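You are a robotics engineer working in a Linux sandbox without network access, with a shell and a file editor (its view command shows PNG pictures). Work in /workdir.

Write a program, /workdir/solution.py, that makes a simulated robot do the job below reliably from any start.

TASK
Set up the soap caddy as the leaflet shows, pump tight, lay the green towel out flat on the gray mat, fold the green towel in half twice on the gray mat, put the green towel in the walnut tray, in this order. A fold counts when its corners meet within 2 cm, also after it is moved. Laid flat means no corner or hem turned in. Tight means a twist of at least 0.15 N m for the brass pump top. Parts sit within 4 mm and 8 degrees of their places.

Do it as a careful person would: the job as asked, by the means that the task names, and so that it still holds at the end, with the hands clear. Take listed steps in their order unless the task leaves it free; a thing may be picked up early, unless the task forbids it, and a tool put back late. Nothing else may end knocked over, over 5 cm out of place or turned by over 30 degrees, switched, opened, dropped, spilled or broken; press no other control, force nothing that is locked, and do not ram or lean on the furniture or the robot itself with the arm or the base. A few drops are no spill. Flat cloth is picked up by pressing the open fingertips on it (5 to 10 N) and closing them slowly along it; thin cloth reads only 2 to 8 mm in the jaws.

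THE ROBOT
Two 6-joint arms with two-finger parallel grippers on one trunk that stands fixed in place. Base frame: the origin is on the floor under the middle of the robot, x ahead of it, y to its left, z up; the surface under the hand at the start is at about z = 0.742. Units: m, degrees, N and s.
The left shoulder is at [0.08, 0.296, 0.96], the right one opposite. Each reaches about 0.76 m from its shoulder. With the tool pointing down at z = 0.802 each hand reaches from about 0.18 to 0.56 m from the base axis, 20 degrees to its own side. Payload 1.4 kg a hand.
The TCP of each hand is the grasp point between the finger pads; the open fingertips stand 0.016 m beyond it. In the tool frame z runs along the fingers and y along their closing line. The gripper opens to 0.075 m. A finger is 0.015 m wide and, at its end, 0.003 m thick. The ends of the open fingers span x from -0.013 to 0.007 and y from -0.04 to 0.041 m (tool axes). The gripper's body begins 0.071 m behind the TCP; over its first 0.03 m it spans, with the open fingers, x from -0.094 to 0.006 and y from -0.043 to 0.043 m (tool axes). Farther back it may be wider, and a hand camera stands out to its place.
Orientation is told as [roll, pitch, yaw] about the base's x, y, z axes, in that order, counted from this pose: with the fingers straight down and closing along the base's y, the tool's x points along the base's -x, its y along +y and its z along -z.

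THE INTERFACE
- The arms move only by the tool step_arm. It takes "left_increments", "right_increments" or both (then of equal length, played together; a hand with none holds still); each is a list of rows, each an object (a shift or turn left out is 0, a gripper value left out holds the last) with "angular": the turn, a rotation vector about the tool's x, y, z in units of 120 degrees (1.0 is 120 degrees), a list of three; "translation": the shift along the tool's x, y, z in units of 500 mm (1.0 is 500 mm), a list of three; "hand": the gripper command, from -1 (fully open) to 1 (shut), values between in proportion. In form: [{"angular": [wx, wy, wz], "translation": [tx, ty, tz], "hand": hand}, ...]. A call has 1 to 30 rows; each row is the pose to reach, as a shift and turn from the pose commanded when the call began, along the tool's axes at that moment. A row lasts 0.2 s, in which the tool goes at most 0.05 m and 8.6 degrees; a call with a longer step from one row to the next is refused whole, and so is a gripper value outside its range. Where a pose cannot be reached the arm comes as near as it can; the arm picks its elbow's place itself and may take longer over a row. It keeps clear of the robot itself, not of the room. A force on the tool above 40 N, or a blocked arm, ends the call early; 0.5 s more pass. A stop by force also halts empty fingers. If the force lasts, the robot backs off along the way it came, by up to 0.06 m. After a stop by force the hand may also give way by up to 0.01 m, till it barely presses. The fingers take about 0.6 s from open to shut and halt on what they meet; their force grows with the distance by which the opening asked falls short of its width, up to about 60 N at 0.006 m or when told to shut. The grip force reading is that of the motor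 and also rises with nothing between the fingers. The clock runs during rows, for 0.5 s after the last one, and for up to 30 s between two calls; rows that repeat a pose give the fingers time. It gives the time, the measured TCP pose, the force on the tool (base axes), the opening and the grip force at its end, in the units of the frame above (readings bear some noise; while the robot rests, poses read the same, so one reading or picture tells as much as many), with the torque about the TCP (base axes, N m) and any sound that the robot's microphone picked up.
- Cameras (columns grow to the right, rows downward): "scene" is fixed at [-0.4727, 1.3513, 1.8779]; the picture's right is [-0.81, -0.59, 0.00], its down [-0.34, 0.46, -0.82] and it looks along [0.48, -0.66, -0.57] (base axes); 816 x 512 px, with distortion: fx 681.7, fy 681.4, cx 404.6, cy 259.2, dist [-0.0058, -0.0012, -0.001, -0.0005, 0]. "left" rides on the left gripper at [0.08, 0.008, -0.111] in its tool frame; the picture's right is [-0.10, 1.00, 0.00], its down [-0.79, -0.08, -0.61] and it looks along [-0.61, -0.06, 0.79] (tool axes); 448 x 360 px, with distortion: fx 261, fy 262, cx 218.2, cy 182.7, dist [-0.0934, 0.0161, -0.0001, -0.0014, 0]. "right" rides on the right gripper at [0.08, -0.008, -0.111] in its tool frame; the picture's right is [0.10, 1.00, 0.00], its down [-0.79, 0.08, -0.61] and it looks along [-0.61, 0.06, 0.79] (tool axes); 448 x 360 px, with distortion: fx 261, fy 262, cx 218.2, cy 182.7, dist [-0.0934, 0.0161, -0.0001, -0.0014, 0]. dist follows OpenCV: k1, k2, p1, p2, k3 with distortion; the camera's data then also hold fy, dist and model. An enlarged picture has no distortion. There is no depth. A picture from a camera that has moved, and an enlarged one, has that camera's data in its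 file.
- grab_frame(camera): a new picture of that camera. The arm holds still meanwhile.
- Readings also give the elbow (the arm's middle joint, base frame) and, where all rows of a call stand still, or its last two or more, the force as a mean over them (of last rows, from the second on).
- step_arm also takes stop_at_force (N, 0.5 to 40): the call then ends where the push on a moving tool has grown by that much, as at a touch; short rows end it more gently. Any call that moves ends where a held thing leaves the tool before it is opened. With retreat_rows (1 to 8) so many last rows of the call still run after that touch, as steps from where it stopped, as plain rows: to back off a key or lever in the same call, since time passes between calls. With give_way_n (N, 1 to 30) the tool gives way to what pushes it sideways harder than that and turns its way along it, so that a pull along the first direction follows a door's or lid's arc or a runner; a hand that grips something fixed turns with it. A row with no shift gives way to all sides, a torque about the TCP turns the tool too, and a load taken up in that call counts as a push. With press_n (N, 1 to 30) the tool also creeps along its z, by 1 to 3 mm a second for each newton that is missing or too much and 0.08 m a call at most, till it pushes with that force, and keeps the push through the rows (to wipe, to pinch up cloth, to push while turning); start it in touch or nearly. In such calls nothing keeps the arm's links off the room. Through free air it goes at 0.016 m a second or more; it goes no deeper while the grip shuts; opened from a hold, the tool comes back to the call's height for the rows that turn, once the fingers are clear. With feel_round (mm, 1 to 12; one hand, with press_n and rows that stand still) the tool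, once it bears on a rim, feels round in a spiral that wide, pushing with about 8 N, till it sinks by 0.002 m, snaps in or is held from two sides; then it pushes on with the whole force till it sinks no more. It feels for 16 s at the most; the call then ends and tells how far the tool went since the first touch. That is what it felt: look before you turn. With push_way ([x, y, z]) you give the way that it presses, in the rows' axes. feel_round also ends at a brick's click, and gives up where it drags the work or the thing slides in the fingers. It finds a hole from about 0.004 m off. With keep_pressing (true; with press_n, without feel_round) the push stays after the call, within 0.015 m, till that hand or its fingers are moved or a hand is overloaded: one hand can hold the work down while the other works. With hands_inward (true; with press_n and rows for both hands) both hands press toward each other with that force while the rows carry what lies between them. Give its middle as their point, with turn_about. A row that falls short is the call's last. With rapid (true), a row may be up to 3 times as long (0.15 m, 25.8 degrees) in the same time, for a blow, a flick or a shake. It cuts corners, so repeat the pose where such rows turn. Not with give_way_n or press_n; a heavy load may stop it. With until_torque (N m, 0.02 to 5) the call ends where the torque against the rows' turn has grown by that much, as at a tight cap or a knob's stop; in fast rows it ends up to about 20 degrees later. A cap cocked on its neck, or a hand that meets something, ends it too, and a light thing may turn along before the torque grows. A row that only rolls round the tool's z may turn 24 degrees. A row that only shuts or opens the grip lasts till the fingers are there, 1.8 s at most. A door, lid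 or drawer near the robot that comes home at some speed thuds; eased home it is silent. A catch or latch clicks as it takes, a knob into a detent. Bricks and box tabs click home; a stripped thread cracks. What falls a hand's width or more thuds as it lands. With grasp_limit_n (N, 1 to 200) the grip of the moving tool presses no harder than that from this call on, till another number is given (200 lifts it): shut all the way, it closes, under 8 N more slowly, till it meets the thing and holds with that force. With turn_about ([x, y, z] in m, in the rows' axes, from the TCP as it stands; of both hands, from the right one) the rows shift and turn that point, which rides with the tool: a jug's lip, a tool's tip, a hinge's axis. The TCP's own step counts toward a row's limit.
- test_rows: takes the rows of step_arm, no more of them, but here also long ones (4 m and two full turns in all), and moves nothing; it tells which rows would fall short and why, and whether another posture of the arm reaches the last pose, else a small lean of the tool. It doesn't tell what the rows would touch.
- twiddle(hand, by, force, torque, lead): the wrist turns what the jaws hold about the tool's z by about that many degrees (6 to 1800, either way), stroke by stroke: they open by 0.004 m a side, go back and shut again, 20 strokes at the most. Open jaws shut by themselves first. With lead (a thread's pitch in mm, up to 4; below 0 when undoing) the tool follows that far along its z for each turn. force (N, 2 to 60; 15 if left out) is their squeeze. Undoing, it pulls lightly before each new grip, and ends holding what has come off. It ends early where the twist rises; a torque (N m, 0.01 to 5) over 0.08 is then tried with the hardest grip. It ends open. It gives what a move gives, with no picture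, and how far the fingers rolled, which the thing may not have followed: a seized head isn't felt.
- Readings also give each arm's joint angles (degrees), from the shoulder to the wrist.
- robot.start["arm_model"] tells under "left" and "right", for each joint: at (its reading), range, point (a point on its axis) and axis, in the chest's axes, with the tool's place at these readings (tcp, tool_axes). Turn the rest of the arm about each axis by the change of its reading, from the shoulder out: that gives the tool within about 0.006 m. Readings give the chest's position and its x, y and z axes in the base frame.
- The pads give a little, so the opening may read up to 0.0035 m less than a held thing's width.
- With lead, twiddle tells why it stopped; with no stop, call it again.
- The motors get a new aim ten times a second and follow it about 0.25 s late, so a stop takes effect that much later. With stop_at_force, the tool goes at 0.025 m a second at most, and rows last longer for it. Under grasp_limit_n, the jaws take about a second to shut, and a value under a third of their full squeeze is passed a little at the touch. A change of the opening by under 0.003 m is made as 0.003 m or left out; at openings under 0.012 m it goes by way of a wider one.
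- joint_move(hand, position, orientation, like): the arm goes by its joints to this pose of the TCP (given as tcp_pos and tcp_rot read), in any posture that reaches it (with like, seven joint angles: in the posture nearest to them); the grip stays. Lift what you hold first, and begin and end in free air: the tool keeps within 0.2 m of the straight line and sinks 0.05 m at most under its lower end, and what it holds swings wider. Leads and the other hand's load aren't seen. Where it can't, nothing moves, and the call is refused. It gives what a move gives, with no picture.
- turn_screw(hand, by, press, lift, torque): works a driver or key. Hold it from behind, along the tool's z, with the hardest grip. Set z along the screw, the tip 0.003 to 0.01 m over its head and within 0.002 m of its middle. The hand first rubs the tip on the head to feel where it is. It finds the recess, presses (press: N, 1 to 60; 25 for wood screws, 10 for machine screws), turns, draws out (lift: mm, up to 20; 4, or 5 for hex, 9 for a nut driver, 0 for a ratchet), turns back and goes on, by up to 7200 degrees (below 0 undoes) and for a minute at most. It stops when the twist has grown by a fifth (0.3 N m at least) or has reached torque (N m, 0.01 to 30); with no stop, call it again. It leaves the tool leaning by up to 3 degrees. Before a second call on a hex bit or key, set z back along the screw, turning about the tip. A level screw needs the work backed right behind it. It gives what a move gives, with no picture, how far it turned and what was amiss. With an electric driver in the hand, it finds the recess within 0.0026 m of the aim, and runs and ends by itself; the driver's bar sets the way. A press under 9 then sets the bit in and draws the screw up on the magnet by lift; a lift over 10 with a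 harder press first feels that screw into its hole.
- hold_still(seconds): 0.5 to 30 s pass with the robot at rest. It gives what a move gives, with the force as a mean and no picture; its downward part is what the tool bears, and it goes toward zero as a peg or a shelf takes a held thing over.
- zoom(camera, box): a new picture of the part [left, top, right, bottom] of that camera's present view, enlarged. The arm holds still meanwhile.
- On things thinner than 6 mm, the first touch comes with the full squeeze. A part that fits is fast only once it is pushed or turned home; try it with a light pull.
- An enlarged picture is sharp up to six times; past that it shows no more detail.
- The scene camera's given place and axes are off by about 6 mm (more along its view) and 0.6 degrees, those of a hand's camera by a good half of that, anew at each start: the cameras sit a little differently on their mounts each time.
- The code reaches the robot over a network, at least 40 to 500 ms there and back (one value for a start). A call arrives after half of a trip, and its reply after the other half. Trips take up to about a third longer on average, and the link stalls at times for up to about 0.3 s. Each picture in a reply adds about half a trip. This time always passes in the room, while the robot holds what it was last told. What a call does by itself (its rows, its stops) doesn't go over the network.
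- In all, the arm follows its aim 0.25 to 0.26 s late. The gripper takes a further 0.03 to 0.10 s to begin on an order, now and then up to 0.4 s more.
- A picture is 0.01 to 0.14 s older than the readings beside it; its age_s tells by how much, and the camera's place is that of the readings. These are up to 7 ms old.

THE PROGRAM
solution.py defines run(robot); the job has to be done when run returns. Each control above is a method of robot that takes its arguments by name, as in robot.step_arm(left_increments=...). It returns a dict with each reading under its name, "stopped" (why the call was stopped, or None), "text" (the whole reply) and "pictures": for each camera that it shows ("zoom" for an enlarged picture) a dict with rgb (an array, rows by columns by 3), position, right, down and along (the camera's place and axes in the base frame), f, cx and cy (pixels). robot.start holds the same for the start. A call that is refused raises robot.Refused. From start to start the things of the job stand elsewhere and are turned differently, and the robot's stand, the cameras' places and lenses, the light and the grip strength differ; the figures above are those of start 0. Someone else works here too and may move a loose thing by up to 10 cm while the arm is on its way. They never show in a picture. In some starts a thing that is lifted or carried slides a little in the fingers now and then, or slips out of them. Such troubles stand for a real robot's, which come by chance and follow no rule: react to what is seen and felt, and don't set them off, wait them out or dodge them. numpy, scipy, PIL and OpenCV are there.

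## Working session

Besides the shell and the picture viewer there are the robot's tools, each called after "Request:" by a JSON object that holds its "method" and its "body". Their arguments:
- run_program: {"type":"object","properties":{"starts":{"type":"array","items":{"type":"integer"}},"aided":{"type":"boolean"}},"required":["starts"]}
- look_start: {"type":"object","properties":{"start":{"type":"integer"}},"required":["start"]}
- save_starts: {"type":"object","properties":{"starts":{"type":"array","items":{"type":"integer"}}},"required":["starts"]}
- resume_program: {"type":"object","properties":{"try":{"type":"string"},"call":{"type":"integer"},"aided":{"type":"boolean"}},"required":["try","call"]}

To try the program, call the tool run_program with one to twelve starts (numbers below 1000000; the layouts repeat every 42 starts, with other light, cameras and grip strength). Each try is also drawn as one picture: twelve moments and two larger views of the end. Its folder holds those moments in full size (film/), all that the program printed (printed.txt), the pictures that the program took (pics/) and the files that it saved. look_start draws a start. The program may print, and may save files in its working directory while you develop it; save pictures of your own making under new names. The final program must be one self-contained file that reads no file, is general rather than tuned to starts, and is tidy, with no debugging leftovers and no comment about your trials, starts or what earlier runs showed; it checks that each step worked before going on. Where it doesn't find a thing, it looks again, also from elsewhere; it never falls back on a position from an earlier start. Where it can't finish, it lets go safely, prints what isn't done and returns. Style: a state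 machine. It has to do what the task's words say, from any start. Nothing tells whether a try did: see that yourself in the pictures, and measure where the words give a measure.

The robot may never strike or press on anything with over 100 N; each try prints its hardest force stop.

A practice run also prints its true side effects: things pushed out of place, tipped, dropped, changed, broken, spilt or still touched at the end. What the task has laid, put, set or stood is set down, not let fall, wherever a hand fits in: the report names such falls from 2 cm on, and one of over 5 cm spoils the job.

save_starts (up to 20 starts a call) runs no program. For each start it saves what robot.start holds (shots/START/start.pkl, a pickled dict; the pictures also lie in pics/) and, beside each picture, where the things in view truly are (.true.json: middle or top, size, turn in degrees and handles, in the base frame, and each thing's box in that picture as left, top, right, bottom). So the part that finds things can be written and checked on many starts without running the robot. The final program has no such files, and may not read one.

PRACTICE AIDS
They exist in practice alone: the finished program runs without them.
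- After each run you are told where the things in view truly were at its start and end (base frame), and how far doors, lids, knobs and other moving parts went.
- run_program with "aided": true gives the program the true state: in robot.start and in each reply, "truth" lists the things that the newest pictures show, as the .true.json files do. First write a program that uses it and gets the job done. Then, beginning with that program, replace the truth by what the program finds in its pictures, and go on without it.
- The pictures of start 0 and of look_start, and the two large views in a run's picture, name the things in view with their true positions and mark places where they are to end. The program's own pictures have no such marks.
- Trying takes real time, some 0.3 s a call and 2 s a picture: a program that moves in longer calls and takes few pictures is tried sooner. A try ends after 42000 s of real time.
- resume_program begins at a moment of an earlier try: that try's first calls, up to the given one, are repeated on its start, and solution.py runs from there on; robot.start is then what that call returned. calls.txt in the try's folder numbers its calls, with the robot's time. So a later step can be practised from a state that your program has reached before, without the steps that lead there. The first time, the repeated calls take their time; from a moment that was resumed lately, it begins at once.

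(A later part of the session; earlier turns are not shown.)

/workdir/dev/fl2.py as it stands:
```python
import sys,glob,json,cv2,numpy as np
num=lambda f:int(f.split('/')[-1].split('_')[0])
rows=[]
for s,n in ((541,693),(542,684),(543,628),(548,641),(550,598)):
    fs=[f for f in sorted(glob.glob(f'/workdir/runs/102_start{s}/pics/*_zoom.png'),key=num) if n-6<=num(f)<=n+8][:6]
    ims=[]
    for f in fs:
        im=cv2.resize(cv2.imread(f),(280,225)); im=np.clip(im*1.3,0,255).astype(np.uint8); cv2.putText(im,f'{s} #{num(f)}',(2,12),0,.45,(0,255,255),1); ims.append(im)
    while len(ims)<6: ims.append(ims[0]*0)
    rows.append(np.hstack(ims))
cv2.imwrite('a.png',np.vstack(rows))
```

View /workdir/dev/b.png

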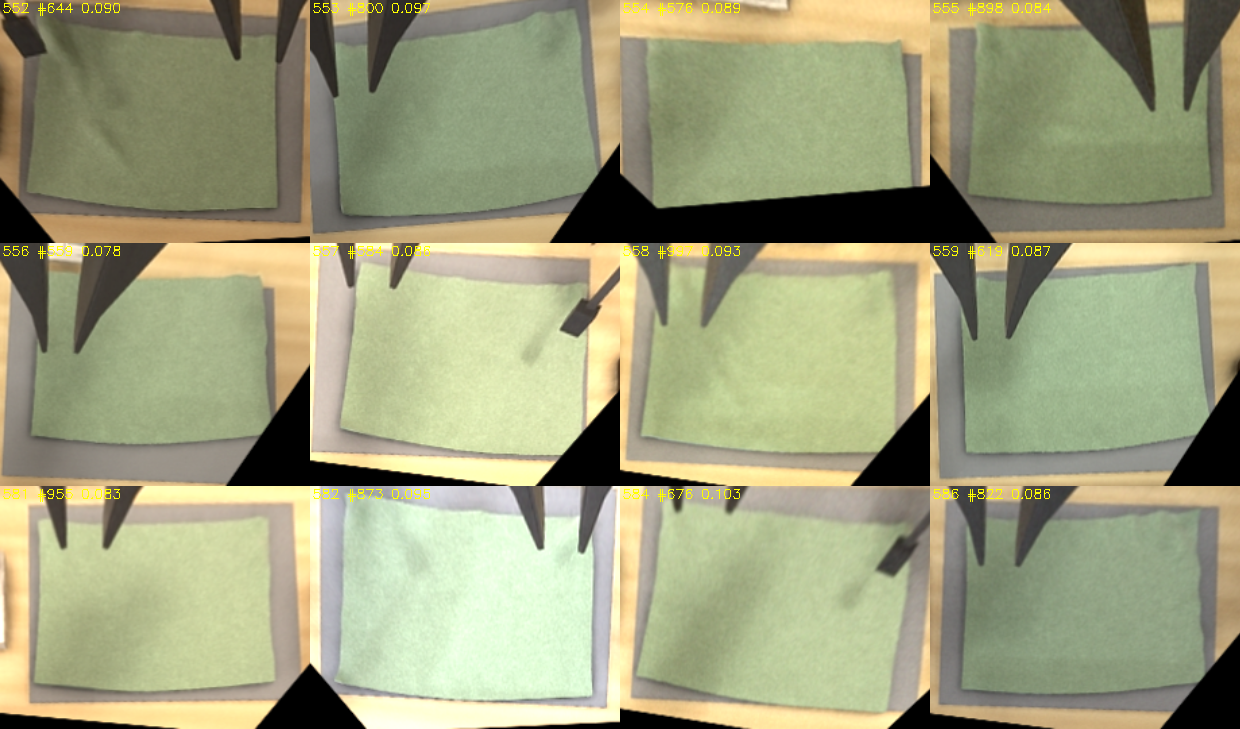

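View /workdir/runs/104_start582/film.png

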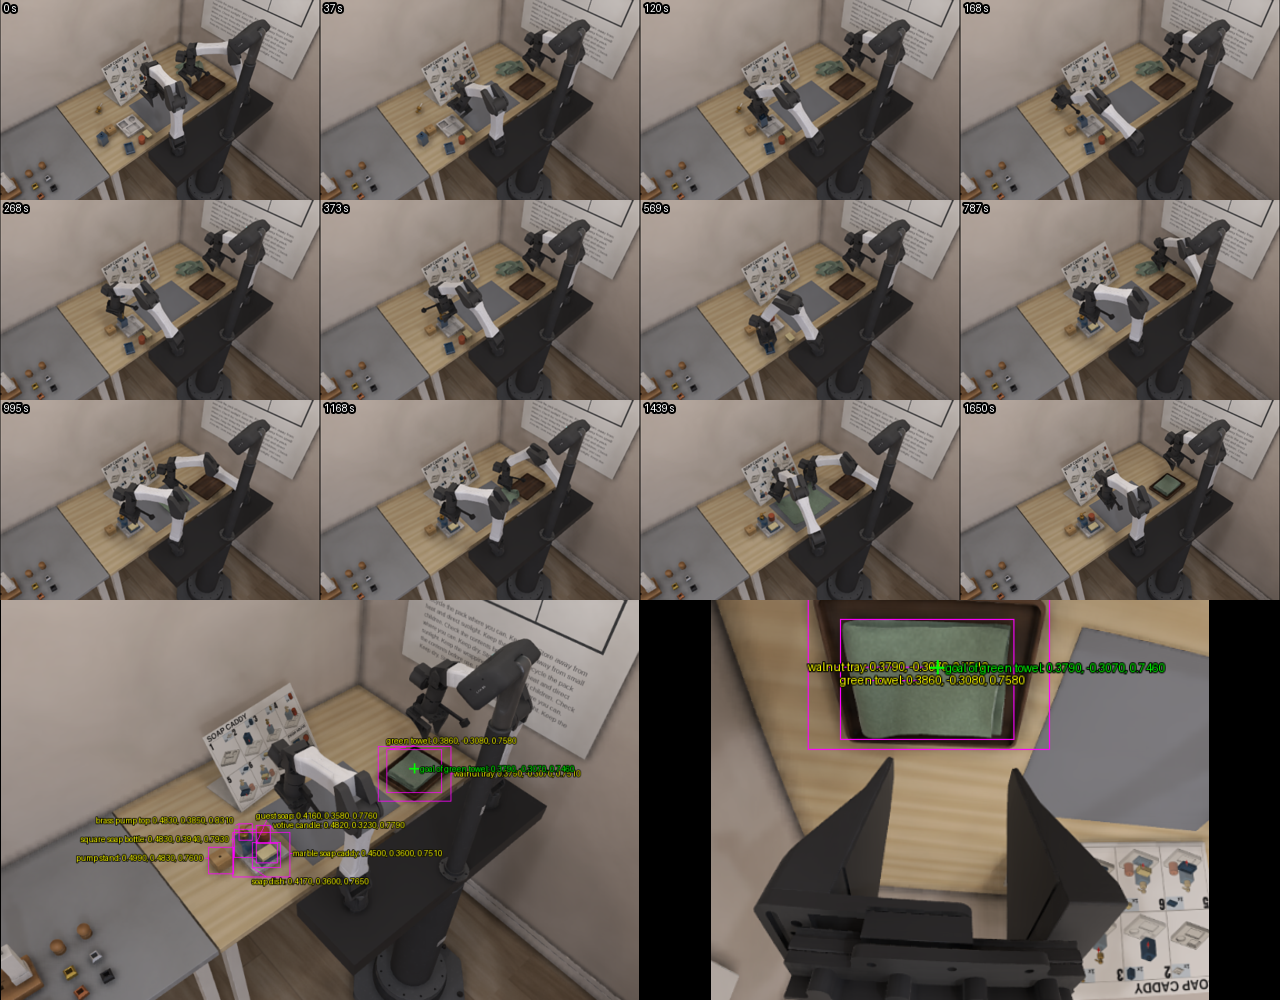

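```bash
cd /workdir/dev; sed -n 1,42p src/80_towel.py; sed -n '/    def lead_both/,/    def take_heap/p' src/80_towel.py; sed -n '/    def lay_out/,/    def fold_across/p' src/80_towel.py; sed -n '/    def overhang/,+8p' src/70_cloth.py
```

```text
# ---------------------------------------------------------------- spreading, folding and stowing the towel

HANDY_REACH = 0.42
NEAREST_HEM = 0.222
CORNER_GAP = 0.0205
CARRYING_RESERVE = 0.002


class Laundry:
    """The steps with the towel. Paths are given as (ahead, left, up) from the middle of the working place."""

    def __init__(self, body, scout):
        self.body, self.scout, self.hands = body, scout, Hands(body)
        self.mat, self.tray = body.things['mat'], body.things['tray']
        self.both = (body.left, body.right)

    def centre(self):
        """Where the flat towel's middle is to lie: on the mat, as handy for the arms as that allows."""
        middle = on_mat(self.mat.pose[:3, 3])
        return middle + np.clip((HANDY_REACH * AHEAD - middle) * [0.35, 0.1, 0], -0.015, 0.022)

    def lies_well(self, patch):
        """Whether the towel is on the mat, and not too near the robot for upright hands."""
        return patch.overhang(self.mat.pose, MAT_SIZE) < 0.014 and patch.outline[:, 0].min() > NEAREST_HEM

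    def is_in_tray(self, patch, margin):
        return self.tray.pose is not None and patch.overhang(self.tray.pose, TRAY_SIZE) < margin

    def span(self):
        return norm(fingertips(self.body.left) - fingertips(self.body.right))

    def look(self, layers=1):
        """The towel on the mat, as both cameras show it."""
        crossing_first = sorted(self.both, key=lambda arm: arm.way * (fingertips(arm) - self.centre())[1])
        views = [self.hands.lookout(arm) for arm in crossing_first]
        patch = self.hands.patch(views, self.centre(), layers)
        if len(patch.unsure):
            views += [self.hands.lookout(arm, 20 * DEG) for arm in self.both]
            patch = self.hands.patch(views, self.centre(), layers)
        return patch

    def look_at(self, arm, place, layers):
    def lead_both(self, path, span, toe=None, pace=0.025):
        """Leads the hands abreast along a path of (ahead, up), turning them outward to the toe (degrees)."""
        points = self.centre() + np.insert(path, 1, 0, axis=1)
        yaws = None if toe is None else {arm: arm.way * toe * DEG for arm in self.both}
        self.hands.lead({arm: points + span / 2 * arm.way * LEFT for arm in self.both}, yaws, pace)

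    def stretch(self, ahead, height, most, toe):
        """Brings the hands abreast and draws them apart until the cloth between them is taut."""
        self.lead_both([(ahead, height)], self.span(), toe)
        while self.span() < most - 0.02:
            before = self.span()
            self.lead_both([(ahead, height)], min(before + 0.045, most))
            print(' span', round(self.span() * 1e3), end='')  # DEV
            if self.span() < before + 0.015:
                break

    def put_down(self):
        """Lowers what the hands hold of the towel onto the mat, away from the caddy and the tray."""
        places = {arm: fingertips(arm) - self.centre() for arm in self.both if not arm.opening and arm.width > EMPTY}
        for arm in [arm for arm, place in places.items() if place[2] < 0.04]:
            self.hands.let_go([arm], 0.06)
            self.hands.stand_by(arm)
            del places[arm]
        if places:
            most = np.array([0.1, 0.17 if len(places) == 2 else 0.08, 0.035])
            self.hands.lead({arm: [self.centre() + np.clip(place, -most, most)] for arm, place in places.items()})
            self.hands.let_go(places, OPEN)

    def take_heap(self, patch, top_end):
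    def lay_out(self, edge, way):
        """Lifts the towel by the corners of a long edge and lays it down in a shallow arc, ahead (1) or back (-1)."""
        hands, normal = self.hands, np.cross(edge[0][0] - edge[1][0], UP)
        hands.pinch({arm: hands.poise_at_corner(arm, corner, bearing(normal) + arm.way * way * 35 * DEG)
                     for arm, corner in zip(self.both, edge)})
        note(self, 'edge %d' % way)  # DEV
        hands.lead({arm: [fingertips(arm) + 0.08 * UP] for arm in self.both})
        self.stretch(0, 0.25, 0.34, 20 * way)
        span = self.span() - 0.003
        self.lead_both([(-0.14 * way, 0.25)], span)
        note(self, 'hang %.3f' % self.span(), 1)  # DEV
        arc = np.array([(-0.135, 0.22), (-0.07, 0.19), (0, 0.135), (0.06, 0.07), (0.1, 0.02), (0.115, 0.003)])
        self.lead_both(arc * [way, 1], span, 35 * way)
        hands.let_go(self.both)

    def seen_corners(self, arm, patch, end, sides, moved, layers):
        """Corners at one end of the towel, which has moved about so far, as this hand's camera shows them."""
        seen = self.hands.patch([self.body.picture(arm)], patch.end(end) + moved, layers, 0.2)
        return [seen.corner(end * patch.along + side * patch.across, patch.square_corner(end, side) + moved)[0]
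                for side in sides]

    def corners_meet(self, arm, patch, end, corner, layers, reserve=CARRYING_RESERVE):
        """Whether the layers meet at the place of the far corner at one end, as seen from straight above."""
        place, ways = on_mat(corner, 0.005 * layers), (end * patch.along, patch.across)
        self.body.aim(arm, place, 0.21, insistence=15)
        view = self.body.picture(arm, place - 0.012 * sum(ways), 0.11)
        outer, upper = layer_corners(view, place, ways)
        peek(self, view, corner, ways, layers, outer, upper)  # DEV
        return max(norm(outer), norm(outer - upper)) < CORNER_GAP - reserve

    def fold_lengthwise(self, patch):
        """Lays the near edge on the far one with both hands, drawing the towel closer; tells whether it meets.

        The hands stop short by the hem that they hold, which unrolls as they open and go on. The upper
        layer goes a little to the left, as the inside of the second fold will push its right end out again.
        """
        hands, ahead, poses = Hands(self.body, 25), patch.across, {}
        for arm in self.both:
            tip, outward = patch.square_corner(arm.way, -1), arm.way * patch.along
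            pose = hands.poise(arm, on_mat(tip + 0.012 * ahead - 0.02 * outward), [bearing(-outward)], 0.04)
            poses[arm] = shift(hands.drift(arm, tip, outward - ahead)) @ pose
        hands.pinch(poses)
        note(self, 'pinched')  # DEV

        def lead(origins, path):
            hands.lead({arm: [on_mat(origins[arm] + forth * ahead, up) for forth, up in path] for arm in self.both},
                       pace=0.013)

        draw = np.clip(patch.middle[0] + 0.065 - HANDY_REACH, 0, 0.125)
        aside = {arm: between(poses[arm], arm.pose())[0] @ patch.along - 0.018 * arm.way + 0.007 for arm in self.both}
        lead({arm: fingertips(arm) for arm in self.both}, [(-draw, 0.03), (0.033 - draw, 0.055), (0.113 - draw, 0.09)])
        corners = {arm: self.seen_corners(arm, patch, arm.way, [1], -(draw + 0.01) * ahead, 1)[0] for arm in self.both}
        goals = {arm: corners[arm] - (0.036 - 0.003 * arm.way) * ahead + aside[arm] * patch.along for arm in self.both}
        note(self, 'apex')  # DEV
        lead(goals, [(-0.035, 0.065), (-0.015, 0.045), (0, 0.03)])
        lead(goals, [(0, 0.02)])
        note(self, 'over')  # DEV
        self.body.set_jaws(self.both, 0.03, wait=3)
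        lead(goals, [(0.025, 0.022), (0.02, 0.08)])
        return all(self.corners_meet(arm, patch, arm.way, corners[arm], 2) for arm in self.both)

    def poise_at_end(self, hands, arm, patch, bite, opening, layers, lean=0.0):
        """Gives the pose to pinch the middle of the folded towel's right end, one finger coming down beside it."""
        mark = patch.end(-1)
        pose = hands.poise(arm, on_mat(mark + bite * patch.along), [bearing(patch.across)], opening, -lean)
        return shift(hands.drift(arm, mark, -patch.along, layers) @ patch.along * patch.along) @ pose

    def fold_across(self, patch):
    def overhang(self, pose, size):
        """How far the outline passes beyond a rectangle."""
        return (np.abs(apply(inverse(pose), self.outline)[:, :2]) - np.array(size[:2]) / 2).max()

    def hem(self, start, end):
        """From 0 to 1: how plainly an edge of cloth runs all the way from one place to another."""
        across = np.cross(UP, unit(end - start)) * np.linspace(-0.008, 0.008, 17)[:, None]
        strip = np.linspace(start, end, 100)[:, None] + across
        total, count = np.zeros((2, len(strip)))
```

```bash
cd /workdir/dev; sed -i 's/for s,n in (.*):$/for s,n in ((554,578),(556,556)):/; s/102_start/104_start/; s/n-6<=num(f)<=n+8\]\[:6\]/n-6<=num(f)<=n+40][:12]/; s/len(ims)<6/len(ims)<12/; s/rows.append(np.hstack(ims))/rows+=[np.hstack(ims[:6]),np.hstack(ims[6:])]/' fl2.py; python fl2.py
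```

```text
(no output)
```

View /workdir/dev/a.png

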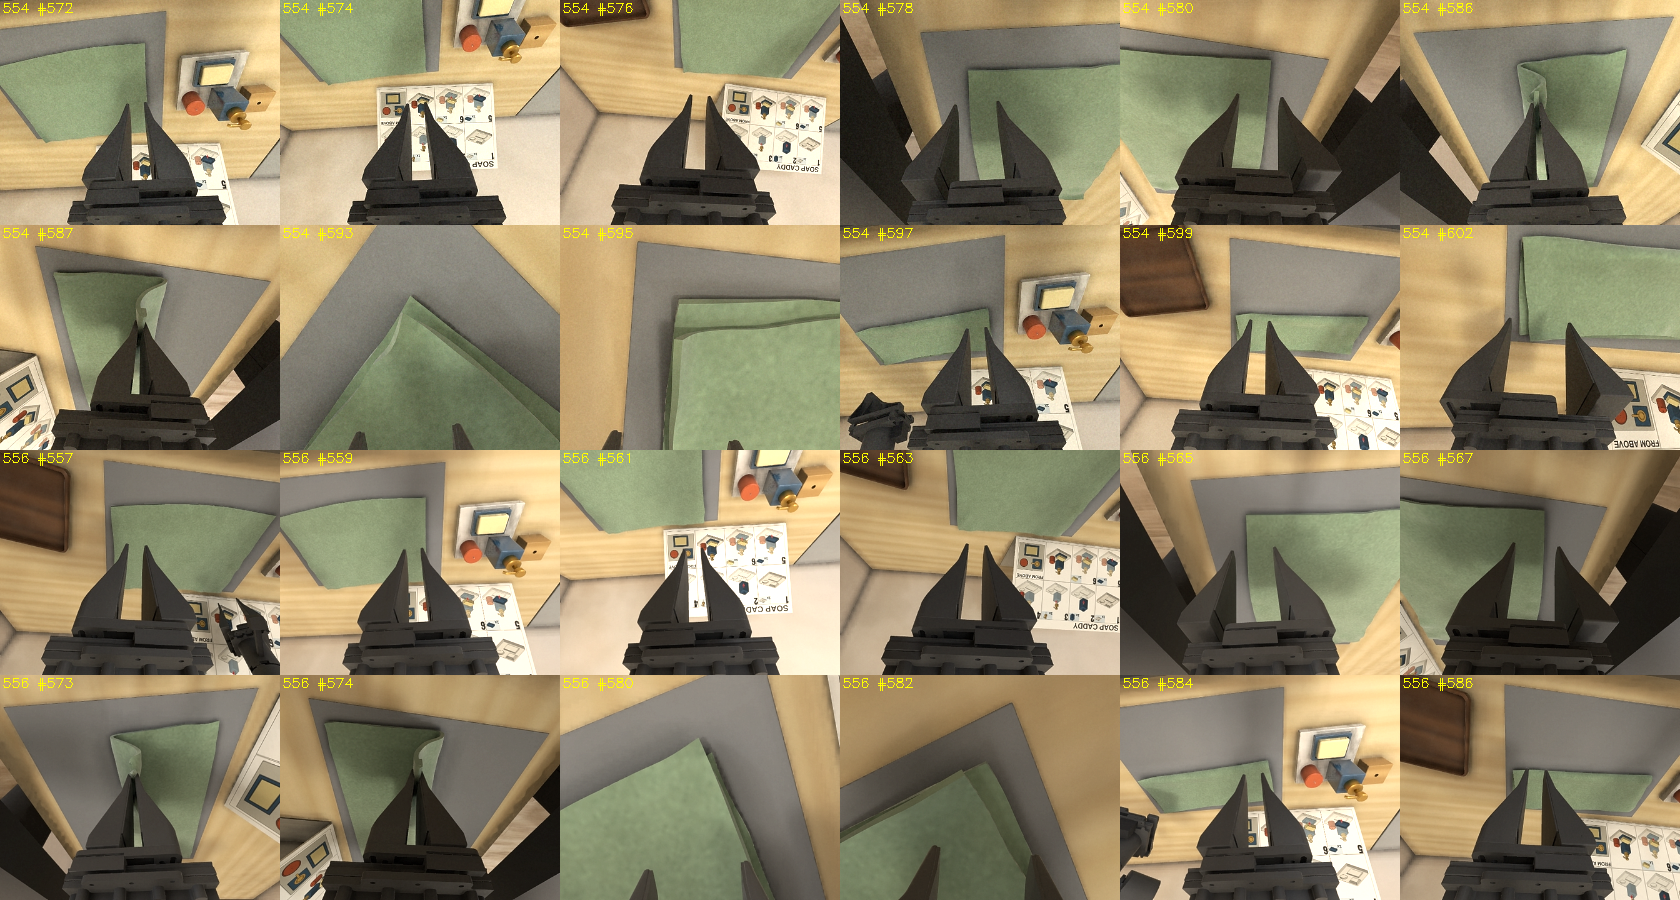

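```bash
cd /workdir; cmp solution.py runs/104_start586/solution.py && cmp solution.py dev/final_103.py && echo same; grep -n "open(\|pickle\|truth\|print(" solution.py; head -24 solution.py
```

```text
same
2822:                print(f'Setback in "{state}": {trouble}')
2825:        print('Not done: ' + ', '.join(missing) if missing else 'All done')
"""Sets up the soap caddy, then spreads the towel, folds it twice and lays it in the tray.

The job is a state machine (class Job, at the end). Above it stand its means: the arms'
kinematics, models of the things, edge fitting in the hand cameras' pictures (which also
calibrates the arms), motion with collision checks, and the handling of parts and of cloth.
Lengths are in m, angles in radians; poses are 4 x 4 matrices in the base frame.
"""
import copy
import itertools
from collections import Counter
from types import SimpleNamespace

import cv2
import numpy as np
from scipy.sparse.csgraph import dijkstra
from scipy.spatial.distance import cdist
from scipy.spatial.transform import Rotation

DEG = np.pi / 180
TABLE = 0.740
MAT_TOP = 0.742
OPEN = 0.075
FINGERTIP = 0.016
UP = np.array([0.0, 0.0, 1.0])
```

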